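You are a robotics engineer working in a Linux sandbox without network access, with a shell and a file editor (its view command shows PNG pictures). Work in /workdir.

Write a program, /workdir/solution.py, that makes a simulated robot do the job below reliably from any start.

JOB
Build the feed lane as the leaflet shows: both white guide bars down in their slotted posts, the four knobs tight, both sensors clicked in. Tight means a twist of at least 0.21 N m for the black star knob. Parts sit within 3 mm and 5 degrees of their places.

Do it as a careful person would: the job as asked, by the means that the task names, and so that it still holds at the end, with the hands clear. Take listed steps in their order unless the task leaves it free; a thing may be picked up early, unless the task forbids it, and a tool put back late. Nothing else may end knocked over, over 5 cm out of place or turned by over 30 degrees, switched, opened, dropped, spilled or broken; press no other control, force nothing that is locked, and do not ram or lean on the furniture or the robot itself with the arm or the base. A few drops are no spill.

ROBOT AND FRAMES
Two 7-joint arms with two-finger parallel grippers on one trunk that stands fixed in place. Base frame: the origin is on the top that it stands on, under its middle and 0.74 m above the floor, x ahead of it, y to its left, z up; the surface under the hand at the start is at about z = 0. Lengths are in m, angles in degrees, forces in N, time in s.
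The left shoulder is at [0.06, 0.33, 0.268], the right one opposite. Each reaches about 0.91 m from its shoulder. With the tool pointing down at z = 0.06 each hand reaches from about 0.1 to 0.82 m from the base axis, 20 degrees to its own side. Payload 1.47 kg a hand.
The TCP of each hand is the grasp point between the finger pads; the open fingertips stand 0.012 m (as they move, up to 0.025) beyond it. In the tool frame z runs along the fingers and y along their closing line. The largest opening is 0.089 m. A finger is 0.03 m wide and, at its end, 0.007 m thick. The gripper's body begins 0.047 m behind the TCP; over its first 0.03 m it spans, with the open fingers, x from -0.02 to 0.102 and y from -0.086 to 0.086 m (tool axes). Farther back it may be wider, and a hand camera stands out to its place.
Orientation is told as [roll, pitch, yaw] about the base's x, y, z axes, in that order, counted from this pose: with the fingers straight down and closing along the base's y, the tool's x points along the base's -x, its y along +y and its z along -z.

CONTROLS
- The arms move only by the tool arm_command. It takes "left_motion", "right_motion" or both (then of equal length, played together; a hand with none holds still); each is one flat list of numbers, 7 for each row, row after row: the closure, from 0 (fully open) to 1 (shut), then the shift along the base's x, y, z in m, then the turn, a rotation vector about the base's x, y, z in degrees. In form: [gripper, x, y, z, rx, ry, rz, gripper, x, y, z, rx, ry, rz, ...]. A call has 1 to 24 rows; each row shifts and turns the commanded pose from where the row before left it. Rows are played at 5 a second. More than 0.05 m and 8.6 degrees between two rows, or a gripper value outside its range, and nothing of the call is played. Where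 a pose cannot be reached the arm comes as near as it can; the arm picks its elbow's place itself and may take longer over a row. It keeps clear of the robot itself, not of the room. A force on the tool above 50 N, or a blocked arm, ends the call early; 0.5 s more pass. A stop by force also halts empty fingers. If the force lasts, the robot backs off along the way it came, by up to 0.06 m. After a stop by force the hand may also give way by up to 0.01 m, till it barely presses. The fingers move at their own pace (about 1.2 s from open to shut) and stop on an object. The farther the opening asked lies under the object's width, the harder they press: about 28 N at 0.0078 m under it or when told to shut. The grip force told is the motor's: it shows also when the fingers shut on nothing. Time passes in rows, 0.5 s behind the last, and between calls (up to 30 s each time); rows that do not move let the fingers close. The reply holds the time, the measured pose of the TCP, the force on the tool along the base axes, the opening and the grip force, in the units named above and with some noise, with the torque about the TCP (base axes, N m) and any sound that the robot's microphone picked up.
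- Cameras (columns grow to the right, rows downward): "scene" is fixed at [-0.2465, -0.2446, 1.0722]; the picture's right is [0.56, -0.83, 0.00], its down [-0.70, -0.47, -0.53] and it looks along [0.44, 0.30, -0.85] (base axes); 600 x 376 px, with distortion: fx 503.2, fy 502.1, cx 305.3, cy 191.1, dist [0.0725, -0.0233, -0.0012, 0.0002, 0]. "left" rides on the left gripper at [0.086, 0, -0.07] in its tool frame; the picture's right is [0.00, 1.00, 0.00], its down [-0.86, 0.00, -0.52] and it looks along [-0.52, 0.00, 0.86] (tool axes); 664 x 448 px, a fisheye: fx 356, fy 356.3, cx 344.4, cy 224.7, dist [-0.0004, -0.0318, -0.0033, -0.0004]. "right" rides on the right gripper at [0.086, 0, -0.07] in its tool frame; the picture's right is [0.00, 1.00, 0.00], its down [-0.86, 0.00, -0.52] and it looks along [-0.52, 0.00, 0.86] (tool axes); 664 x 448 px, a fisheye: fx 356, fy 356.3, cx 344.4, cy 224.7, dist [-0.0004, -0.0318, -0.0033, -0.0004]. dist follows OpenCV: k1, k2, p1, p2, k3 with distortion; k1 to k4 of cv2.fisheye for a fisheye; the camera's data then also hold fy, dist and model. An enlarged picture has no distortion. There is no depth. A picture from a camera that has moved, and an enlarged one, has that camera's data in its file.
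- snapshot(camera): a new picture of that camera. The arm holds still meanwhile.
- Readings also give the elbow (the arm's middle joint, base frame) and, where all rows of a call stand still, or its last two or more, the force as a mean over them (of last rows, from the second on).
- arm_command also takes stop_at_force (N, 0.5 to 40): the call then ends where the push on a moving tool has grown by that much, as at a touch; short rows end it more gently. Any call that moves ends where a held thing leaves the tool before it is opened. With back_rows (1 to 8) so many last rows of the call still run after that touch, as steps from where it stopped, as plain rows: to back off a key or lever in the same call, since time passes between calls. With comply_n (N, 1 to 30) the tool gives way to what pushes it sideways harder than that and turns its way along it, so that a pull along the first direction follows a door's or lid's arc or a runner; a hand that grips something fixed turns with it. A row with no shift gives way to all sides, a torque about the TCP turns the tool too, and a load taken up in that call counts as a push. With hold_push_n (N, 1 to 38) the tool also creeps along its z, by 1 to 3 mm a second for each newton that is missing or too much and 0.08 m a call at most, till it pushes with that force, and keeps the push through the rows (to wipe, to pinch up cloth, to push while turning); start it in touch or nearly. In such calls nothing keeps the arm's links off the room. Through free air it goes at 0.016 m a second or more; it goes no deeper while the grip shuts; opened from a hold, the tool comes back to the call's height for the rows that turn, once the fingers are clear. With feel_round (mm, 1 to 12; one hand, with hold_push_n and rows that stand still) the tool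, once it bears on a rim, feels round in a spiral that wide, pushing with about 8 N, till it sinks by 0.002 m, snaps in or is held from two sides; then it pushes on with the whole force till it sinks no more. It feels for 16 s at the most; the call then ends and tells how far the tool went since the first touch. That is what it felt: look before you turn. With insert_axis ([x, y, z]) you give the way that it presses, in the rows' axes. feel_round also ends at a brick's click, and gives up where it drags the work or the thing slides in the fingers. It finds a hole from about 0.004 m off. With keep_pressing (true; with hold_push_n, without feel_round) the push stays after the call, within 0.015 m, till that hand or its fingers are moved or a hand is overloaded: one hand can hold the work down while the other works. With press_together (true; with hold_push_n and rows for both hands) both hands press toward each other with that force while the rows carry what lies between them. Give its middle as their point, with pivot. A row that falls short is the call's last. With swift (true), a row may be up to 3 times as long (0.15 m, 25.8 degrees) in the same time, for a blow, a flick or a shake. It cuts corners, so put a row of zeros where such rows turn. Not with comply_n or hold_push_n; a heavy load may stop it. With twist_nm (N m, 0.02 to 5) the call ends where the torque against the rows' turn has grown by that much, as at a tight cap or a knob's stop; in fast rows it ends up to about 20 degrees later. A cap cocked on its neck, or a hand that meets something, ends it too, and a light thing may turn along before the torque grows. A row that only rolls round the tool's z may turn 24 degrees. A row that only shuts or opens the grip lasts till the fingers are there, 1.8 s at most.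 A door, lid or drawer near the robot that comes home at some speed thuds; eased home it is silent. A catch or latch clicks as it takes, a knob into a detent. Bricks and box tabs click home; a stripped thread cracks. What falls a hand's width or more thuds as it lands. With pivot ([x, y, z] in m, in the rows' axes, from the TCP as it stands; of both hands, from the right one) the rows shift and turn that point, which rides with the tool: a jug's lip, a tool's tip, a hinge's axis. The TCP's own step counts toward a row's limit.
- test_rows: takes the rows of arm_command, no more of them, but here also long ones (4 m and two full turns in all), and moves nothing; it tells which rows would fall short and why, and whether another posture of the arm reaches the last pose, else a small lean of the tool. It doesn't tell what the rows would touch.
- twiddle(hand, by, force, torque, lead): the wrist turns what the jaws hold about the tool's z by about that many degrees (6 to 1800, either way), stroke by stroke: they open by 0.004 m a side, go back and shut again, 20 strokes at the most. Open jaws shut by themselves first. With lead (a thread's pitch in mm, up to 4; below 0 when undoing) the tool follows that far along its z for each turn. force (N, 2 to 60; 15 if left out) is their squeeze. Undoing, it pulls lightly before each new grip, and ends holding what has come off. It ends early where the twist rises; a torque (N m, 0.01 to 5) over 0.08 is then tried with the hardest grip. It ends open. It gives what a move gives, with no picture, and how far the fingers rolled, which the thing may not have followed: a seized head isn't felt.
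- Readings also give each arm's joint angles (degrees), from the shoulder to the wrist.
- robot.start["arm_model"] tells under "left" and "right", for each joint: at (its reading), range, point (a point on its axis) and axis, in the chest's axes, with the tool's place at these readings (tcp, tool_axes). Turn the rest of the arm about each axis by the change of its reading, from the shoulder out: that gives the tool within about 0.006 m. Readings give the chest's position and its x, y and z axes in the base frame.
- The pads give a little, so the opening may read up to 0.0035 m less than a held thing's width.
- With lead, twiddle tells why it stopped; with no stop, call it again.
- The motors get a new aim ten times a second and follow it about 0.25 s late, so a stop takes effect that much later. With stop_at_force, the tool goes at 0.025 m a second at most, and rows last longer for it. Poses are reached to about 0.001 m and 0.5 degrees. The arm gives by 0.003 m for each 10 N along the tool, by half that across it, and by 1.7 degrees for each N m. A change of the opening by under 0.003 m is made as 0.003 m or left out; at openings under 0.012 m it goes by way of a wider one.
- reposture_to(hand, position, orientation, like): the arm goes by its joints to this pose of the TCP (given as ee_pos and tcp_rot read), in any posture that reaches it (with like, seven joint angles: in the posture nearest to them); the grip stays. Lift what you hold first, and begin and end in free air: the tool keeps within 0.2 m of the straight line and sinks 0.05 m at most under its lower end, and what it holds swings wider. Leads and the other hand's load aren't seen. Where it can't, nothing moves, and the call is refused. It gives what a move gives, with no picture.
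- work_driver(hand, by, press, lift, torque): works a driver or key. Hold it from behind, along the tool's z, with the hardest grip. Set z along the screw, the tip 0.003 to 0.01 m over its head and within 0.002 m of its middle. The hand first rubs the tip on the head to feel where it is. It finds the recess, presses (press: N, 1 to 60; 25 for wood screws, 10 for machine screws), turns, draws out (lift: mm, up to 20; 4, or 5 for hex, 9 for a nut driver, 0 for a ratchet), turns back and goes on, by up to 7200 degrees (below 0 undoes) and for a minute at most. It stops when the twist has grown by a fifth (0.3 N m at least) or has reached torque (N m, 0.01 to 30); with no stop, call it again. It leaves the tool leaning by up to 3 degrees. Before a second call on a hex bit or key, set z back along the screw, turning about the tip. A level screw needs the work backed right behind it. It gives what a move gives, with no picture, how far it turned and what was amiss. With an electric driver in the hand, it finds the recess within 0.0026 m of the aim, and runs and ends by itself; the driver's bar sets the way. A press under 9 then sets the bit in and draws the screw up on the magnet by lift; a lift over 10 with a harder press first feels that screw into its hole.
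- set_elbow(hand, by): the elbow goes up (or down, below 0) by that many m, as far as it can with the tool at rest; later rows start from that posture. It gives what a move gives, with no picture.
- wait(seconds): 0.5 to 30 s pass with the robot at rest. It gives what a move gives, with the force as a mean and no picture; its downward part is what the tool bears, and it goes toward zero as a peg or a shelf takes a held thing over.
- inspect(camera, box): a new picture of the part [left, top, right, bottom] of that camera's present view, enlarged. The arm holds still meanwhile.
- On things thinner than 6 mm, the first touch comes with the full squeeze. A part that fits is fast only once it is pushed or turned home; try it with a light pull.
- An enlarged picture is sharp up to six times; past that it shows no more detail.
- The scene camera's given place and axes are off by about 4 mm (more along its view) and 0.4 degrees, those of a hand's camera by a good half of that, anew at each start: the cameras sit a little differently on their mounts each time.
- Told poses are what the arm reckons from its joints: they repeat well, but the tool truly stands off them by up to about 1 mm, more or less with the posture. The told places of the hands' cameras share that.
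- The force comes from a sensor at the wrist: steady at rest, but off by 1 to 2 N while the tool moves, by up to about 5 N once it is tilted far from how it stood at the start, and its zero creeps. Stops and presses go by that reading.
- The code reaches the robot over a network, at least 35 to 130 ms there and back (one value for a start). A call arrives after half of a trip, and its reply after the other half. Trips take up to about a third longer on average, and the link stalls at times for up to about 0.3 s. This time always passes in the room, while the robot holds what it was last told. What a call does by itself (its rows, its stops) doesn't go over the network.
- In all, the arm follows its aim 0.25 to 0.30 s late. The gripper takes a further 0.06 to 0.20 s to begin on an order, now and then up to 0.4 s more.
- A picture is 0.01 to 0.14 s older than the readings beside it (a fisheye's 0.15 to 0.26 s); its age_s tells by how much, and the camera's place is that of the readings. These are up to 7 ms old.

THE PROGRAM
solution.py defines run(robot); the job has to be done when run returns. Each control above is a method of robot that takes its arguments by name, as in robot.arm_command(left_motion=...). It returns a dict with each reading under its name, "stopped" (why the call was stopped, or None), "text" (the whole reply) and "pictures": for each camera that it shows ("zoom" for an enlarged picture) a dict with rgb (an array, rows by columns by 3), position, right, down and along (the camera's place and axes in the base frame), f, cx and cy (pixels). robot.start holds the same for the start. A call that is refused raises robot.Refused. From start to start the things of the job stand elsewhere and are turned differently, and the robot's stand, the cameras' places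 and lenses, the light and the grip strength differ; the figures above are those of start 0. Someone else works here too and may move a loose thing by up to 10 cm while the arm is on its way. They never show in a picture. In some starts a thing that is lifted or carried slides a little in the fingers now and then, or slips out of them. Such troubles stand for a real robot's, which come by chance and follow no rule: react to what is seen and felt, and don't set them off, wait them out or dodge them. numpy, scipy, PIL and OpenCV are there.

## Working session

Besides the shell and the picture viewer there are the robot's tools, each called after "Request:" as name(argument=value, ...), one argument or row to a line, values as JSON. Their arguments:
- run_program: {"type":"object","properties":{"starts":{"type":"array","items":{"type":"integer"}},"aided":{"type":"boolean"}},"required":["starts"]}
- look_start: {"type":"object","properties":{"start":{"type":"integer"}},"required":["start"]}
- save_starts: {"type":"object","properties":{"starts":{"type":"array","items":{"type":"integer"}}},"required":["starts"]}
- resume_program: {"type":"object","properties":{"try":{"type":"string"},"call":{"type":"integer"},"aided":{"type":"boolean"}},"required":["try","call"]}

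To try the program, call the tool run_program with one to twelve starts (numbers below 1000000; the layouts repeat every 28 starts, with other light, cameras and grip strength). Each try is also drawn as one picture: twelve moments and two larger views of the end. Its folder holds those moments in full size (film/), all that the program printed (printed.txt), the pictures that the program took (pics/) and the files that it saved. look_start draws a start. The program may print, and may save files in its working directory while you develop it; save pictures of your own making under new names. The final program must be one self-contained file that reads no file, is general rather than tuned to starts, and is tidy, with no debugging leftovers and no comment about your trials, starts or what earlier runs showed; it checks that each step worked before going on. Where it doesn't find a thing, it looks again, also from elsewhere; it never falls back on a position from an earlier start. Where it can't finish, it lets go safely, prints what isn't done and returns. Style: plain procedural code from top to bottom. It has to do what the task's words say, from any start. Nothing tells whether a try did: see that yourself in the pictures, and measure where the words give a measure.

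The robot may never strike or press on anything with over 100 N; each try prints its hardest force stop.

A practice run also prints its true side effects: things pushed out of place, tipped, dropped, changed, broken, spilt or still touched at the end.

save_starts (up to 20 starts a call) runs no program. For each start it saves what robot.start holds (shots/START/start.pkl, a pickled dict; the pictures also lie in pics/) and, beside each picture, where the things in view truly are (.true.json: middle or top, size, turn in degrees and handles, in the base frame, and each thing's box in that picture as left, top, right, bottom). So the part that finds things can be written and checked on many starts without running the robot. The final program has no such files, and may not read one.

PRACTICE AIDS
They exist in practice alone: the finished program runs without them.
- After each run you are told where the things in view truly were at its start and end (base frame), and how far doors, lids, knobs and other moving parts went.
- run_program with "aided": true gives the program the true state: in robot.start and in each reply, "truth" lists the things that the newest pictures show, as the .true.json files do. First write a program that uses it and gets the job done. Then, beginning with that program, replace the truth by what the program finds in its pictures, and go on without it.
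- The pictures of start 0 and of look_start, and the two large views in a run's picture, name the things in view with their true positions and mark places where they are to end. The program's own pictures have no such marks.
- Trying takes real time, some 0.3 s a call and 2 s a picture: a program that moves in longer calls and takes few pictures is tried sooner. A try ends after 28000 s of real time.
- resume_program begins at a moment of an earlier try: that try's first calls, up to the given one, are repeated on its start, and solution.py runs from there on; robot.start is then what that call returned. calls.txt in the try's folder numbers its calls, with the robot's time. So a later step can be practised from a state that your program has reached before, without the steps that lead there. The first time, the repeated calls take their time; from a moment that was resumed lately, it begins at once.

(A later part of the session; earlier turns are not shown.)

```bash
cd /workdir && cat src/i_work.py
```

```text
# ------------------------------------------------------------------ picking up and setting down

def feel_toward(hand, T, push, step):
    """A straight move that ends at a touch; tells whether it did."""
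    touched = bool(play(hand, rows_through(hand, [T], step, 2) + still(hand), stop_at_force=push))
    check_hold(hand)
    return touched


def press(hand, push, rows=(), **options):
    """Creeps straight down until the tool pushes that hard, and keeps the push through the rows."""
    stopped = play(hand, still(hand, 2) + list(rows), hold_push_n=push, insert_axis=[0, 0, -1], **options)
    log("  pressed", push, options or "", (stopped or "")[:70], force(hand), extras())  # dbg
    check_hold(hand)


def check_hold(hand):
    part = cell.held[hand]
    if part and finger_gap(hand) < part.grasp.width - 0.006:
        forget(part)
        raise Trouble(f"the {part.kind} slipped out of the fingers")


def locate(part, pictures, slack):
    """Corrects a loose part's pose from close pictures; raises Trouble if it is not there any more."""
    spread = np.array(rest_spread(part.kind, slack))
    spread[2] = 0.001
    if part.kind == "sensor":
        spread[3:5] = 3 if part.pose[2, 2] < 0.9 else 0.5
    if part.kind == "bar" and slack < 0.002:        # from close by its ends are out of sight
        spread[0] = 0.0001
    frame = flat(*part.pose[:3, 3], np.degrees(np.arctan2(part.pose[1, 0], part.pose[0, 0])))
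    fit = refit(SHAPES[part.kind], part.pose, pictures, known_things(part), spread, 40, frame)
    log("locate", part.kind, carry(inv(frame), fit.pose[:3, 3]) * 1000, turn_between(part.pose, fit.pose), fit.support, fit.shares[:2], fit.doubt[:3] * 1000)  # dbg
    keep(pictures, "locate", part.kind, fit.pose)  # dbg
    if fit.support < max(0.75 * BELIEF[part.kind][1], 0.2) or fit.shares[:2].min() < 0.12:
        forget(part)
        raise Trouble(f"the {part.kind} is not where it was seen")
    part.pose = fit.pose


def look_again(hand, part):
    """Makes sure of a part, and of what lies round it, from where the hand hovers."""
    play(hand, still(hand))
    picture = snapshot(hand)
    try:
        locate(part, [picture], 0.003)
    finally:
        notice(picture)


def pick(part, route):
    hand, grasp = route.hand, route.move.grasp
    go_to(route)
    cell.closure[hand] = 1 - route.move.gap / FULL_GAP
    look_again(hand, part)
    move = pick_move(part, grasp, part.pose)
    if not move:
        raise Trouble(f"there is no room round the {part.kind}")
    start, out, tool, *lifts = move.poses[1:]
    cell.closure[hand] = 1 - move.gap / FULL_GAP
    glide(hand, start, raised(out, 0.025))
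    locate(part, [enlargement(hand, corners_of(part.kind, part.pose))], 0.001)
    tool, back = part.pose @ grasp.tool, apart(out, tool)[0]
    glide(hand, backed(tool, back))
    if feel_toward(hand, tool, 5, 0.005):
        forget(part)
        raise Trouble(f"the fingers met something on the way to the {part.kind}")
    offset, idle = carry(inv(tcp(hand)), tool[:3, 3]), torque(hand)
    set_gap(hand, grasp.width - 0.01)
    play(hand, still(hand, 2))
    log("grip", finger_gap(hand) * 1000, offset * 1000, force(hand))  # dbg
    if not -0.004 < finger_gap(hand) - grasp.width < 0.003:
        forget(part)
        raise Trouble(f"the fingers did not close on the {part.kind} as expected")
    if part.kind in ("strip", "block", "bridge"):       # long things may have been moved lengthwise in the meantime
        locate(part, [snapshot(hand)], 0.001)
    part.grip, part.grasp, cell.held[hand] = pose(offset * (1, 0, 1)) @ inv(grasp.tool), grasp, part
    shift = tcp(hand) @ inv(move.tool)
    glide(hand, shift @ lifts[0], step=0.005)
    if part.kind == "bar" and norm(torque(hand) - idle) > 0.2:
        glide(hand, shift @ move.tool, step=0.005)
        forget(part)
        raise Trouble("the bar was not taken by its middle")
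    glide(hand, *(shift @ T for T in lifts[1:]), step=0.02)
    check_hold(hand)


def drag(part, route):
    """Slides a part over the bench under the shut fingers."""
    hand, before = route.hand, part.pose[:3, 3].copy()
    go_to(route)
    look_again(hand, part)
    start, tool = (nudged(T, (part.pose[:3, 3] - before) * (1, 1, 0)) for T in route.move.poses[1:3])
    glide(hand, start, raised(tool, 0.012))
    if feel_toward(hand, raised(tool, -0.004), 3, 0.002):
        press(hand, 6, rows_through(hand, [nudged(cell.aim[hand], route.move.shift)], 0.004, 2))
        log("dragged", (tcp(hand)[:3, 3] - tool[:3, 3]) * 1000, route.move.shift * 1000, force(hand))  # dbg
    glide(hand, raised(tcp(hand), start[2, 3] - tool[2, 3]), slack=0.02)
    forget(part)
    survey([part.kind], everywhere=False)


def measure_grip(hand, pictures):
    """Corrects the pose of the held part in the fingers, where it may have slid or turned."""
    part = cell.held[hand]
    form, things, tool = SHAPES[part.kind], known_things(part), tcp(hand)
    lengthwise = 0.02 if part.kind == "bar" else 1      # the ends of a held bar are out of sight
    fits = [refit(form, tool @ part.grip, pictures, things, (lengthwise * slide, 0.0005, slide, 0.3, turn, 0.3), starts, tool)
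            for slide, turn, starts in ((0.001, 1, 24), (0.005, 6, 100))]
    fit = fits[1] if fits[1].support > fits[0].support + 0.05 else fits[0]
    change = inv(tool) @ fit.pose @ inv(part.grip)
    log("in hand", change[:3, 3] * 1000, turn_between(np.eye(4), change), np.array([f.support for f in fits]), fit.shares[:3])  # dbg
    keep(pictures, "grip", part.kind, fit.pose)  # dbg
    part.grip = inv(tool) @ fit.pose
    return fit.support


def let_go(hand):
    part = cell.held[hand]
    part.pose = place_of(part)
    set_gap(hand, part.grasp.width + 0.008)
    cell.held[hand] = None
    rise(hand)


def rise(hand):
    """Draws the hand up until it, and what it holds, is over everything on the bench."""
    step = 0.01 if cell.held[hand] else 0.03
    if cleared(tcp(hand), present_gripper(hand))[2, 3] > tcp(hand)[2, 3] + 0.015:
        glide(hand, raised(tcp(hand), 0.02) if cell.held[hand] else backed(tcp(hand), 0.04), step=0.01, slack=0.025)
        glide(hand, cleared(tcp(hand), present_gripper(hand)), step=step, slack=0.012)


def bring(hand, goals):
    """Carries the held part over one of the goals, and tells which."""
    part = cell.held[hand]
    moves = filter(None, (place_move(part, part.grasp, goal) for goal in goals))
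    options = [(move.cost + strain(hand, move) + apart(tcp(hand), move.tool)[1] / 200, hand, (move,)) for move in moves]
    routes = easiest(options, 80)
    if not routes:
        raise Trouble(f"the {part.kind} cannot be brought to its place")
    go_to(routes[0])
    check_hold(hand)
    return routes[0].move.goal


def set_down(hand, goals):
    """Puts the held part on the bench at one of the goals."""
    part, goal = cell.held[hand], bring(hand, goals)
    measure_grip(hand, [snapshot(hand)])
    glide(hand, raised(goal @ inv(part.grip), 0.04))
    measure_grip(hand, [snapshot(hand), enlargement(hand, corners_of(part.kind, place_of(part)))])
    tool = goal @ inv(part.grip)
    glide(hand, raised(tool, 0.01))
    feel_toward(hand, raised(tool, -0.015), 3, 0.002)
    log("set down", (tcp(hand)[:3, 3] - tool[:3, 3]) * 1000)  # dbg
    let_go(hand)
    part.pose = goal


# ------------------------------------------------------------------ fitting

# How far above its seat a part can first meet what it goes on or into.
ENTRY = {"strip": 0.005, "block": 0.005, "post": 0.134, "bar": 0.1, "bridge": 0.029, "knob": 0.009, "sensor": 0.024}
# How high a part may still seem to stand when it is down; the pockets are only 5 mm deep.
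SEATED = {"strip": 0.0022, "block": 0.0022, "post": 0.0022, "bar": 0.006, "bridge": 0.004, "knob": 0.0035, "sensor": 0.004}
THREAD = 0.008      # how far a knob goes down as it is screwed on


def measure_base(kind, pictures, near):
    """The shift that takes what a part goes on from where it is known to where these pictures show it."""
    form, T, things = PLATE, cell.plate, known_things()[1:]
    if kind == "sensor":
        bridge = min((p for p in cell.parts if p.kind == "bridge"), key=lambda p: norm(p.pose[:3, 3] - near))
        form, T, things = SHAPES["bridge"], bridge.pose, known_things(bridge)
    fit = refit(form, T, pictures, things, (0.001, 0.001, 0.001, 0.1, 0.1, 0.2), 40, pose(near))
    shift = fit.pose @ inv(T)
    log("base", (carry(shift, near) - near) * 1000, turn_between(np.eye(4), shift), fit.support, fit.doubt[:3] * 1000)  # dbg
    keep(pictures, "plate", "bridge" if kind == "sensor" else "plate", fit.pose)  # dbg
    return shift if fit.support > 0.25 else np.eye(4)


def line_up(hand, goal):
    """Looks at the held part and at its place, and brings it just over the entry. Gives the tool's pose for the goal."""
    part = cell.held[hand]
    entry = ENTRY[part.kind]
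    glide(hand, raised(goal @ inv(part.grip), entry + 0.025))
    mouth = carry(goal, (0, 0, entry - SHAPES[part.kind].half[2]))
    region = np.vstack([corners_of(part.kind, place_of(part)), mouth + 0.03 * BOX_CORNERS[:4] * (1, 1, 0)])
    pictures = [snapshot(hand), enlargement(hand, region)]
    measure_grip(hand, pictures)
    if part.kind != "bar":          # a held bar hides the plate
        goal = measure_base(part.kind, pictures, mouth) @ goal
    tool = goal @ inv(part.grip)
    glide(hand, raised(tool, entry + 0.008), step=0.01)
    return tool


def height_over(hand, tool):
    return tcp(hand)[2, 3] - tool[2, 3]


def work_down(hand, goal):
    """Lowers the held part until it bears at the goal, feeling round wherever it catches."""
    kind = cell.held[hand].kind
    for _ in range(4):
        tool = line_up(hand, goal)
        if not feel_toward(hand, raised(tool, ENTRY[kind] - 0.02), 4, 0.002) and ENTRY[kind] > 0.016:
            feel_toward(hand, raised(tool, -0.01), 5, 0.004)
        log("sank", height_over(hand, tool) * 1000, force(hand))  # dbg
        before = np.inf
        while height_over(hand, tool) < before - 0.002:
            before = height_over(hand, tool)
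            for push, options in ((5, {}), (10, {"feel_round": 4})):
                press(hand, push, **options)
                log("  at", (tcp(hand)[:3, 3] - tool[:3, 3]) * 1000)  # dbg
                if height_over(hand, tool) < SEATED[kind]:
                    return
        glide(hand, raised(tcp(hand), ENTRY[kind] + 0.012 - height_over(hand, tool)), step=0.008, slack=0.02)
    raise Trouble(f"the {kind} does not go in")


def lower_bar(hand, goal):
    """Lowers a bar into both slots. An end that lands on its post twists the wrist; the bar is then moved away from it."""
    entry, stride, last = ENTRY["bar"], 0.002, 0
    for _ in range(7):
        tool = line_up(hand, goal)
        idle = torque(hand)
        glide(hand, raised(tool, entry - 0.004), step=0.002)
        lever = np.cross((0, 0, 1), torque(hand) - idle) @ goal[:3, 0]
        log("bar lever", lever, torque(hand) - idle, force(hand))  # dbg
        if abs(lever) < 0.13:
            for _ in range(10):
                feel_toward(hand, raised(tcp(hand), -0.008 - height_over(hand, tool)), 7, 0.004)
                log("sank", height_over(hand, tool) * 1000, force(hand), torque(hand) - idle)  # dbg
                if height_over(hand, tool) < SEATED["bar"]:
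                    return
                glide(hand, nudged(tcp(hand), 0.001 * unit(force(hand) * (1, 1, 0))))
        else:
            stride, last = stride / 2 if lever * last < 0 else stride, lever
            goal = goal @ pose((-stride * np.sign(lever), 0, 0))
        glide(hand, raised(tcp(hand), entry + 0.015 - height_over(hand, tool)), step=0.008)
    raise Trouble("the bar does not go in")


def is_green(picture, points):
    red, green, blue = np.log(sample(picture.rgb, project(picture, points)[None])[0] + 4).T
    return np.median(green - (red + blue) / 2) > 0.25


def check_seat(hand, part, goal):
    """Looks whether a part that was let go sits at the goal; if not, it counts as loose again."""
    corners = corners_of(part.kind, goal)
    views = [[snapshot(hand), enlargement(hand, corners)]]
    if part.kind == "strip":        # its height shows only from the side
        aside = view_from_above(goal[:3, 3] + (0.13, 0, 0), 0.27) or view_from_above(goal[:3, 3] - (0.13, 0, 0), 0.27)
        views += [[aside, enlargement(aside.hand, corners)]] if aside else []
    for view in views:
        back = inv(measure_base(part.kind, view, goal[:3, 3]))
        for picture in view:
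            picture.pose, picture.fingers = back @ picture.pose, [(form, back @ T) for form, T in picture.fingers]
    pictures = sum(views, [])
    fit = refit(SHAPES[part.kind], goal, pictures, known_things(part), (0.001, 0.001, 0.003, 1, 1, 0.5), 60)
    shift, angle = fit.pose[:3, 3] - goal[:3, 3], apart(goal, fit.pose)[1]
    log("seat", part.kind, shift * 1000, turn_between(goal, fit.pose), fit.support, fit.doubt[:3] * 1000)  # dbg
    keep(pictures, "after", part.kind, fit.pose)  # dbg
    ends = [carry(fit.pose, [(side * x, 0, 0.008) for x in (0.112, 0.114, 0.116)]) for side in (1, -1)]
    # An empty groove has much the same edges as a strip.
    if fit.support < 0.25 or part.kind == "strip" and not all(any(is_green(p, end) for p in pictures) for end in ends):
        forget(part)
        raise Trouble(f"the {part.kind} is not on its seat")
    if norm(shift[:2]) > 0.003 or shift[2] > SEATED[part.kind] + 0.0005 or angle > 5:
        part.pose = fit.pose
        raise Trouble(f"the {part.kind} does not sit right")


def fit_in(hand, goals, seat):
    """Puts the held part on its seat. Knobs and sensors have yet to be made fast after that."""
    part, goal = cell.held[hand], bring(hand, goals)
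    resting = raised(goal, THREAD) if part.kind == "knob" else goal
    (lower_bar if part.kind == "bar" else work_down)(hand, resting)
    let_go(hand)
    check_seat(hand, part, resting)
    part.pose, part.seat, part.fast = goal, seat, part.kind not in ("knob", "sensor")


def tighten(part):
    """Turns a knob that sits on its stud until it is down on the bridge and tight."""
    route = plan_reach(part, 0.002, 0.043, 25)
    hand, tool = route.hand, route.move.tool
    go_to(route)
    set_gap(hand, route.move.gap)
    if feel_toward(hand, tool, 5, 0.005):
        raise Trouble("the fingers met something on the way to the knob")
    for _ in range(10):
        stopped = call("twiddle", hand=hand, by=1800, force=20, torque=0.35, lead=1.25)
        cell.aim[hand] = tcp(hand)
        log("twiddle", stopped, (tcp(hand)[:3, 3] - tool[:3, 3]) * 1000, joints(hand), extras())  # dbg
        if stopped or height_over(hand, tool) < -THREAD - 0.003:
            break
    set_gap(hand, route.move.gap)
    rise(hand)
    check_seat(hand, part, part.pose)
    if "twist" not in (stopped or ""):
        raise Trouble(f"the knob is not tight yet ({stopped})")
    part.fast = True


def click_in(part):
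    """Presses on a sensor that sits in its bridge until it snaps in."""
    route = plan_reach(part, SHAPES["sensor"].half[2], 0)
    hand, tool = route.hand, route.move.tool
    go_to(route)
    glide(hand, raised(tool, 0.012))
    feel_toward(hand, raised(tool, -0.004), 3, 0.002)
    log("touch", height_over(hand, tool) * 1000, force(hand), extras())  # dbg
    for push in (28, 37):
        if "snap" not in cell.reply.get("heard", ""):
            press(hand, push)
            log("  at", (tcp(hand)[:3, 3] - tool[:3, 3]) * 1000)  # dbg
    snapped = "snap" in cell.reply.get("heard", "")
    glide(hand, route.move.poses[0], step=0.01, slack=0.02)
    check_seat(hand, part, part.pose)
    if not snapped:
        raise Trouble("the sensor did not click")
    part.fast = True


# ------------------------------------------------------------------ the job

def open_seats(kind):
    taken = [part.seat for part in cell.parts if part.kind == kind]
    return sorted(((n, cell.plate @ T) for n, T in enumerate(seats(kind)) if n not in taken), key=lambda s: s[1][1, 3])


def move_out(part, seat, most_cost=np.inf):
    """Takes a part to a better place on the bench; tells whether there was a way."""
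    plan = plan_relay(part, seat)
    if not plan or plan.cost > most_cost:
        return False
    log("relay", part.kind, plan.route.hand, part.pose[:3, 3], plan.goals[0][:3, 3], slant_of(plan.route.move.tool), plan.cost)  # dbg
    pick(part, plan.route)
    set_down(plan.route.hand, plan.goals)
    return True


def slide_out(part):
    route = plan_drag(part)
    if route:
        log("drag", part.kind, route.hand, part.pose[:3, 3], route.move.shift, slant_of(route.move.tool), route.cost)  # dbg
        drag(part, route)
    return bool(route)


def near(kind, T, part, distance):
    return room_for(kind, T, [(part.pose, SHAPES[part.kind].half)]) < distance


def fit_next(kind):
    """Brings one more part of a kind to its seat, or nearer to it, or clears what is in its way."""
    survey([kind], everywhere=not loose(kind))
    parts, places = sorted(loose(kind), key=lambda part: part.pose[1, 3]), open_seats(kind)
    pairs = [(part, (seat, T)) for part, (seat, T) in list(zip(parts, places)) + list(product(parts, places))
             if not any(near(kind, T, p, 0.002) for p in loose() if p is not part)]
    for part, (seat, T) in pairs:
        plan = plan_fitting(part, part.pose, T)
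        if plan and plan.route.cost > 4 and move_out(part, T, plan.cost - 3):
            return
        if plan:
            log("plan", kind, plan.route.hand, part.pose[:3, 3], seat, slant_of(plan.route.move.tool), plan.cost)  # dbg
            pick(part, plan.route)
            fit_in(plan.route.hand, plan.goals, seat)
            return
    spots = [part.pose for part in parts] + [T for _, T in places]
    neighbours = [p for p in loose() if p.kind in ORDER and p.kind != kind and any(near(kind, T, p, 0.06) for T in spots)]
    if not (any(move_out(part, T) for part, (_, T) in pairs) or any(slide_out(part) for part in parts) or
            any(move_out(part, open_seats(part.kind)[0][1]) for part in neighbours if open_seats(part.kind))):
        cell.setbacks, cell.trying = [], None
        raise Trouble(f"no {kind} can be reached" if parts else f"no further {kind} is to be seen")


def clear_ahead(kind):
    """Moves away a later part that the growing lane would put out of reach; tells whether all is clear."""
    for part in loose():
        if part.sure and part.kind in ORDER[ORDER.index(kind) + 1:] and \
                room_for(part.kind, part.pose, cell.fixed[1:2]) < 0.15 and not at_its_turn(can_take, part, part.pose):
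            log("ahead", part.kind, part.pose[:3, 3])  # dbg
            if move_out(part, open_seats(part.kind)[0][1]) or slide_out(part):
                return False
    return True


def recover():
    """After a trouble: brings both hands up over the bench, empty."""
    for hand in HANDS:
        part = cell.held[hand]
        play(hand, still(hand, 2))
        if part and finger_gap(hand) < part.grasp.width - 0.006:
            forget(part)
        if not cell.held[hand] and finger_gap(hand) > (1 - cell.closure[hand]) * FULL_GAP + 0.002:
            set_gap(hand, finger_gap(hand) + 0.009)
        rise(hand)
        if cell.held[hand]:
            set_down(hand, [T for spot in free_spots(part, tcp(hand)[:3, 3]) for T in resting_poses(part, spot)] or [part.pose])


def attempt(step, *arguments):
    """Runs a step and, if it goes wrong, says why and makes the hands free again."""
    for action in (lambda: step(*arguments), recover, recover, recover, recover):
        cell.trying = None
        try:
            return action()
        except Trouble as trouble:
            print(f"Trouble: {trouble}.")
            cell.setbacks += [cell.trying] if cell.trying else []
    raise Trouble("the hands could not be made free")


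def setup(robot):
    cell.robot, cell.reply, cell.rng = robot, robot.start, np.random.default_rng(0)
    cell.parts, cell.lost_at, cell.setbacks, cell.trying = [], None, [], None
    cell.arms = {hand: build_arm(hand) for hand in HANDS}
    cell.mast = np.vstack([beads(*c) for c in MAST_CAPSULES])
    cell.closure = {hand: 0.0 for hand in HANDS}
    cell.held = {hand: None for hand in HANDS}
    cell.aim = {hand: tcp(hand) for hand in HANDS}
    cell.mount = {hand: np.eye(4) for hand in HANDS}
    cell.lens = {hand: read_picture(hand, robot.start["pictures"][hand]) for hand in HANDS}
    # Until the plate is found, the leaflet and the walls are taken to be as near as they can be.
    cell.fixed = [box((0.44, -2, 0), (0.7, 2, 0.3))]
    cell.bench = np.array([(-0.1, -0.9), (0.66, 0.9)])
    cell.wall_x, cell.wall_y = 0.66, min(-0.48, (present_spheres("right")[0] @ (0, 1, 0, -1)).min() - 0.02)


def still_to_do(kind):
    return COUNTS[kind] - sum(part.fast for part in cell.parts if part.kind == kind)


def build():
    for kind in ORDER:
        for _ in range(8 if kind in ("post", "bar") else 0):
            if attempt(clear_ahead, kind):
                break
        for _ in range(4 * COUNTS[kind] + 8):
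            waiting = [part for part in cell.parts if part.seat is not None and not part.fast]
            checkpoint() if still_to_do(kind) else 0  # dbg
            if waiting:
                attempt(tighten if kind == "knob" else click_in, waiting[0])
            elif still_to_do(kind):
                attempt(fit_next, kind)
        if still_to_do(kind):
            raise Trouble(f"not every {kind} could be fitted")


def stand_back():
    """Empties the hands and takes them up, clear of the lane."""
    for hand, side in zip(HANDS, (1, -1)):
        if cell.held[hand]:
            press(hand, 3)
            let_go(hand)
        rise(hand)
        aim_camera(hand, np.array([0.35, 0.35 * side, 0]), 0.5, yaws_near(present_yaw(hand)))


def run(robot):
    setup(robot)
    for steps in ((find_plate, calibrate, lambda: survey(COUNTS), build), (stand_back,)):
        try:
            for step in steps:
                step()
        except Trouble as trouble:
            print(f"Stopped: {trouble}.")
    undone = [f"{still_to_do(kind)} of {COUNTS[kind]} {kind}s" for kind in ORDER if still_to_do(kind)]
    print("Not fitted: " + ", ".join(undone) + "." if undone else "The feed lane is built.")
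```

```bash
cd /workdir && cat src/d_models.py src/e_see.py
```

```text
# ------------------------------------------------------------------ the things' shapes

def rectangle(x, y, half_x, half_y):
    return np.array([(-1, -1), (1, -1), (1, 1), (-1, 1)]) * (half_x, half_y) + (x, y)


def circle(x, y, radius, lobes=0.0):
    angles = np.linspace(0, 2 * np.pi, 36, endpoint=False)
    return (radius + lobes * np.cos(6 * angles))[:, None] * np.c_[np.cos(angles), np.sin(angles)] + (x, y)


def edge(a, b):
    """Samples along an edge: place, step to the next sample, and a normal that stays zero
    for an edge which is seen from every side."""
    count = int(norm(np.subtract(b, a)) / 0.00203) + 1
    step = np.subtract(b, a) / count
    return np.c_[a + (np.arange(count)[:, None] + 0.5) * step, np.tile(step, (count, 1)), np.zeros((count, 3))]


def rim(outline, z):
    return np.vstack([edge((*a, z), (*b, z)) for a, b in zip(outline, np.roll(outline, -1, axis=0))])


def uprights(outline, low, high):
    return np.vstack([edge((*corner, low), (*corner, high)) for corner in outline])


def flanks(x, y, radius, low, high):
    """The two lines that outline a cylinder; they are moved out to its sides for each view."""
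    lines = [edge((x, y, low), (x, y, high)) for _ in range(2)]
    lines[0][:, 6], lines[1][:, 6] = radius, -radius
    return np.vstack(lines)


def prism(outline, low, high):
    """A convex solid as planes (normal, offset), slightly shrunk so as not to hide its own edges."""
    normals = unit((np.roll(outline, -1, axis=0) - outline) @ [[0, -1], [1, 0]])
    planes = np.c_[normals, np.zeros(len(outline)), (normals * outline).sum(axis=1)]
    return np.vstack([planes, (0, 0, 1, high), (0, 0, -1, -low)]) - (0, 0, 0, 0.0001)


def cuboid(half):
    outline = rectangle(0, 0, *half[:2])
    return [rim(outline, half[2]), rim(outline, -half[2]), uprights(outline, -half[2], half[2])], \
           [prism(outline, -half[2], half[2])]


def shape(half, colour, edges, solids, rests=((0, 0, 0),), spins=None):
    """`rests` are the turns in which it can lie; a round thing has `spins`, the turns about its z worth trying."""
    edges = np.vstack(edges)
    return SimpleNamespace(half=np.array(half), colour=colour, edges=edges, solids=solids, rests=rests, spins=spins,
                           span=norm(edges[:, :3], axis=1).max() + 0.015)


PLATE_TOP, POCKET_FLOOR, STUD_TOP = 0.016, 0.011, 0.145
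CORNERS = rectangle(0, 0, 1, 1)
STUDS = CORNERS * (0.052, 0.166)


def plate_shape():
    outlines = [rectangle(*c, 0.0178, 0.0208) for c in CORNERS * (0.052, 0.159)]
    outlines += [rectangle(x, 0, 0.0098, 0.1208) for x in (-0.02, 0.02)]
    outlines += [rectangle(0, -0.165, 0.0278, 0.0118), rectangle(0, 0, 0.0819, 0.1999)]
    edges = [rim(o, PLATE_TOP) for o in outlines] + [rim(circle(*c, 0.0047), 0.0189) for c in CORNERS * (0.073, 0.191)]
    for c in STUDS:
        edges += [rim(circle(*c, 0.003), STUD_TOP), flanks(*c, 0.004, 0.127, STUD_TOP - 0.001)]
    solids = [prism(circle(*c, 0.0039)[::3], 0, STUD_TOP - 0.001) for c in STUDS] + [prism(outlines[-1], 0, PLATE_TOP)]
    return shape((0.082, 0.2, PLATE_TOP), "dark", edges, solids)


def post_shape(side=0.0132, back=0.0075):
    outline = np.array([(-0.02, -0.017), (0.02, -0.017), (0.02, -side), (back, -side), (back, side), (0.02, side),
                        (0.02, 0.017), (-0.02, 0.017)])
    edges = [rim(o, z) for o in (outline, circle(-0.007, 0, 0.0048)) for z in (-0.0525, 0.0525)]
    walls = [rectangle((back - 0.02) / 2, 0, (back + 0.02) / 2, 0.017)]
    walls += [rectangle(0, s * (0.017 + side) / 2, 0.02, (0.017 - side) / 2) for s in (-1, 1)]
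    return shape((0.02, 0.017, 0.0525), "light", edges + [uprights(outline, -0.0525, 0.0525)],
                 [prism(o, -0.0525, 0.0525) for o in walls])


def knob_shape():
    edges = [rim(circle(0, 0, 0.01385, 0.0008), 0.012), rim(circle(0, 0, 0.005)[::6], 0.012)]
    edges += [rim(circle(0, 0, 0.0157, 0.0008), z) for z in (0.0098, -0.001)]
    solids = [prism(circle(0, 0, 0.0164)[::6], -0.001, 0.0098), prism(circle(0, 0, 0.0146)[::6], -0.001, 0.012)]
    return shape((0.0155, 0.0155, 0.012), "dark", edges, solids, spins=(0, 20, 40))


def sensor_shape():
    steps = ((0.009, -0.0262, -0.003), (0.013, -0.003, 0.002), (0.0105, 0.002, 0.0262))
    edges = [e for r, low, high in steps[1:]        # the stem mirrors its surroundings and shows no true edges
             for e in (rim(circle(0, 0, r), low), rim(circle(0, 0, r), high), flanks(0, 0, r, low, high))]
    return shape((0.013, 0.013, 0.027), "orange", edges, [prism(circle(0, 0, r)[::2], low, high) for r, low, high in steps],
                 rests=((0, 0, 0), (0, 90, 0)), spins=(0,))


def box_shape(half, colour, holes=(), rests=((0, 0, 0),)):
    """A box, with holes (x, y, radius) that go through it from the top."""
    edges, solids = cuboid(half)
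    return shape(half, colour, edges + [rim(circle(*h), z) for h in holes for z in (-half[2], half[2])], solids, rests)


PLATE = plate_shape()
LEAFLET = box_shape((0.07, 0.222, 0.158), None)
FINGER = box_shape((0.017, 0.007, 0.031), None)
SHAPES = {"plate": PLATE, "post": post_shape(), "knob": knob_shape(), "sensor": sensor_shape(),
          "strip": box_shape((0.12, 0.009, 0.008), "green"), "block": box_shape((0.0108, 0.0268, 0.0273), "red"),
          "bar": box_shape((0.1495, 0.0108, 0.049), "light"),
          "bridge": box_shape((0.022, 0.07, 0.006), "blue", [(0, -0.052, 0.0048), (0, 0.052, 0.0048), (0, 0, 0.0096)]),
          "holder": box_shape((0.046, 0.019, 0.0145), "grey", [(-0.025, 0, 0.01), (0.025, 0, 0.01)])}


# ------------------------------------------------------------------ pictures

def camera_pose(data):
    T = np.eye(4)
    T[:3] = np.array([data["right"], data["down"], data["along"], data["position"]], float).T
    return T


def read_picture(hand, data):
    """A hand camera's picture, with the camera's corrected pose and what of the robot is in the way."""
    gap = finger_gap(hand)
    return SimpleNamespace(
        hand=hand, rgb=np.asarray(data["rgb"], np.float32), pose=camera_pose(data) @ cell.mount[hand], tool=tcp(hand),
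        f=np.array([data["f"], data.get("fy", data["f"])]), middle=np.array([data["cx"], data["cy"]]),
        fisheye=data.get("dist"), spheres=np.vstack([cell.mast] + [present_spheres(h, False)[0] for h in HANDS]),
        fingers=[(FINGER, tcp(hand) @ pose((0, side * (gap / 2 + 0.006), tip_reach(gap) - 0.029))) for side in (-1, 1)],
        slopes=None, colours=None)


def snapshot(hand):
    return read_picture(hand, cell.robot.snapshot(camera=hand)["pictures"][hand])


def lens_at(hand, tool):
    """The hand's camera as it would stand with the tool at that pose."""
    lens = cell.lens[hand]
    return SimpleNamespace(**{**vars(lens), "pose": tool @ inv(lens.tool) @ lens.pose})


def enlargement(hand, points):
    """An enlarged picture that covers the points."""
    height, width = cell.lens[hand].rgb.shape[:2]
    pixels = np.clip(project(lens_at(hand, tcp(hand)), points), 0, (width, height))
    size = np.clip(np.ptp(pixels, axis=0).max() + 20, 120, height)
    corner = np.clip((pixels.min(axis=0) + pixels.max(axis=0) - size) / 2, 0, (width - size, height - size))
    box = [int(v) for v in (*corner, *(corner + size))]
    return read_picture(hand, cell.robot.inspect(camera=hand, box=box)["pictures"]["zoom"])


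def project(picture, points):
    local = (np.asarray(points) - picture.pose[:3, 3]) @ picture.pose[:3, :3]
    if picture.fisheye is None:
        return local[..., :2] / np.maximum(local[..., 2:], 1e-3) * picture.f + picture.middle
    off = norm(local[..., :2], axis=-1, keepdims=True) + 1e-12
    angle = np.arctan2(off, local[..., 2:])
    bent = np.where(angle < 1.2, angle * np.polyval([*picture.fisheye[::-1], 1], angle ** 2), 9)
    return local[..., :2] / off * bent * picture.f + picture.middle


def sample(image, pixels):
    """The image at pixels (rows x columns x 2); zero outside it."""
    return cv2.remap(image, np.clip(pixels, -9, 9999).astype(np.float32), None, cv2.INTER_LINEAR)


def behind_solid(points, eye, planes):
    """Which points a convex solid hides from the eye."""
    here, there = points @ planes[:, :3].T - planes[:, 3], planes[:, :3] @ eye - planes[:, 3]
    crossing = here / np.where(here == there, 1e-12, here - there)
    enter = np.where(here > 0, np.where(there > 0, 9, crossing), 0).max(axis=1)
    return enter < np.where((here <= 0) & (there > 0), crossing, 1).min(axis=1)


def behind_spheres(points, eye, spheres):
    spheres = spheres[norm(spheres[:, :3] - eye, axis=1) > spheres[:, 3] + 0.014]
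    rays, toward = points - eye, spheres[:, :3] - eye
    along = np.clip(unit(rays) @ toward.T, 0, norm(rays, axis=1, keepdims=True))
    return ((toward ** 2).sum(axis=1) - 2 * along * (unit(rays) @ toward.T) + along ** 2 < spheres[:, 3] ** 2).any(axis=1)


def hidden(points, eye, things):
    """Which points the things, each a (shape, pose), hide from the eye."""
    mask = np.zeros(len(points), bool)
    for form, T in things:
        near = norm(np.cross(unit(points - eye), T[:3, 3] - eye), axis=1) < form.span
        for planes in form.solids if near.any() else ():
            mask[near] |= behind_solid(carry(inv(T), points[near]), carry(inv(T), eye), planes)
    return mask


def visible_edges(picture, form, T, things):
    """Places and steps, in the shape's frame, of the edge samples that the picture can show."""
    eye = picture.pose[:3, 3]
    points, steps, radii = form.edges[:, :3], form.edges[:, 3:6], form.edges[:, 6:7]
    points = points + radii * unit(np.cross(steps, carry(inv(T), eye) - points))
    pixels = project(picture, carry(T, points))
    keep = ((pixels > 4) & (pixels < np.array(picture.rgb.shape[1::-1]) - 5)).all(axis=1)
    placed = carry(T, points[keep])
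    keep[keep] = ~(behind_spheres(placed, eye, picture.spheres) |
                   hidden(placed, eye, [(form, T), *things, *picture.fingers]))
    return points[keep], steps[keep]


def edge_candidates(picture, pixels, normals, reach):
    """Offsets (pixels) and strengths of the clearest brightness or colour steps across each sample."""
    if picture.slopes is None:
        smooth = cv2.GaussianBlur(picture.rgb, (0, 0), 1.0)
        picture.slopes = [cv2.Sobel(smooth, -1, *d, scale=1 / 8) for d in ((1, 0), (0, 1))] + [smooth.mean(axis=2)]
    offsets = np.arange(-reach, reach + 1.0)
    gx, gy, level = (sample(image, pixels[:, None] + offsets[:, None] * normals[:, None]) for image in picture.slopes)
    nx, ny = normals[:, None, None, 0], normals[:, None, None, 1]
    across, along = norm(gx * nx + gy * ny, axis=2), norm(gy * nx - gx * ny, axis=2)
    before, here, after = across[:, :-2], across[:, 1:-1], across[:, 2:]
    contrast = (np.maximum(across - along - 0.5, 0) / (level + 25))[:, 1:-1] * (here > before) * (here >= after)
    where = offsets[1:-1] + np.clip((before - after) / np.minimum(2 * (before - 2 * here + after), -1e-6), -1, 1)
    best = np.argsort(-contrast, axis=1)[:, :4]
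    contrast = np.take_along_axis(contrast, best, axis=1)
    return np.take_along_axis(where, best, axis=1), contrast / (contrast + 0.03)


def measure(form, pictures, place, values, spread, reach, things):
    """For each visible edge sample: how it moves with the values, where steps lie near it (both
    in m), their strengths, the sample's weight and the size of a pixel there."""
    rows = []
    for picture in pictures:
        T = place(values)
        points, steps = visible_edges(picture, form, T, things)
        if not len(points):
            continue
        pixels = project(picture, carry(T, points))
        tangents = project(picture, carry(T, points + steps)) - pixels
        normals = unit(tangents) @ [[0, 1], [-1, 0]]
        grain = norm(carry(T, points) - picture.pose[:3, 3], axis=1) / picture.f[0]
        moves = [((project(picture, carry(place(values + d), points)) - pixels) * normals).sum(axis=1)
                 for d in 0.01 * np.diag(spread)]
        where, strength = edge_candidates(picture, pixels, normals, int(min(reach / np.median(grain), 70)) + 4)
        rows.append((100 * np.transpose(moves) * grain[:, None], where * grain[:, None], strength,
                     np.minimum(norm(tangents, axis=1) / 5, 1), grain))
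    return [np.concatenate(column) for column in zip(*rows)]


def fit_edges(form, pictures, place, spread, reach, things=(), starts=24):
    """Fits values, expected near zero within `spread`, so that the shape at place(values)
    lies on the edges in the pictures. Also tells what share of its visible edges is borne out (edges that alone
    fix a value count more), that share among the edges that fix each value, and how doubtful each value remains."""
    spread = np.array(spread, float)
    values, support = np.zeros(len(spread)), 0.0
    for reach, starts in ((reach, starts), (reach / 4, 1), (0.0005, 1)):
        seen = measure(form, pictures, place, values, spread, reach, things)
        if not seen or seen[3].sum() < 4:
            return values, 0.0, 0 * spread, spread
        moves, where, strength, weight, grain = seen
        finest = np.maximum(0.7 * grain, 0.00015)
        trust = weight * min(0.3, 60 / weight.sum())
        guesses = cell.rng.normal(size=(starts, len(spread))) * (np.arange(starts) > 0)[:, None]
        for width in np.geomspace(reach / 4, 0.0001, 10):
            width = np.maximum(width, finest)
            misses = where - (guesses @ moves.T)[..., None]
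            match = strength * np.exp(-0.5 * (misses / width[:, None]) ** 2)
            share = match / (match.sum(axis=2, keepdims=True) + 0.25) * (trust / width ** 2)[:, None]
            stiffness = (moves.T * share.sum(axis=2)[:, None]) @ moves + np.eye(len(spread))
            pull = (share * misses).sum(axis=2) @ moves - guesses - values / spread
            guesses = guesses + np.linalg.solve(stiffness, pull[..., None])[..., 0]
        full = (moves.T * trust / finest ** 2) @ moves + np.eye(len(spread))
        leverage = weight * ((moves @ inv(full)) * moves).sum(axis=1) / finest ** 2
        supports = match.max(axis=2) @ (weight / weight.sum() + leverage / leverage.sum()) / 2
        best = np.argmax(supports - 0.002 * ((guesses + values / spread) ** 2).sum(axis=1))
        values, support = values + guesses[best] * spread, supports[best]
    fixing = moves.T ** 2 * trust / finest ** 2
    shares = (fixing @ match[best].max(axis=1) + 1) / (fixing.sum(axis=1) + 1)
    return values, support, shares, spread * np.sqrt(np.diag(inv(stiffness[best])))
```

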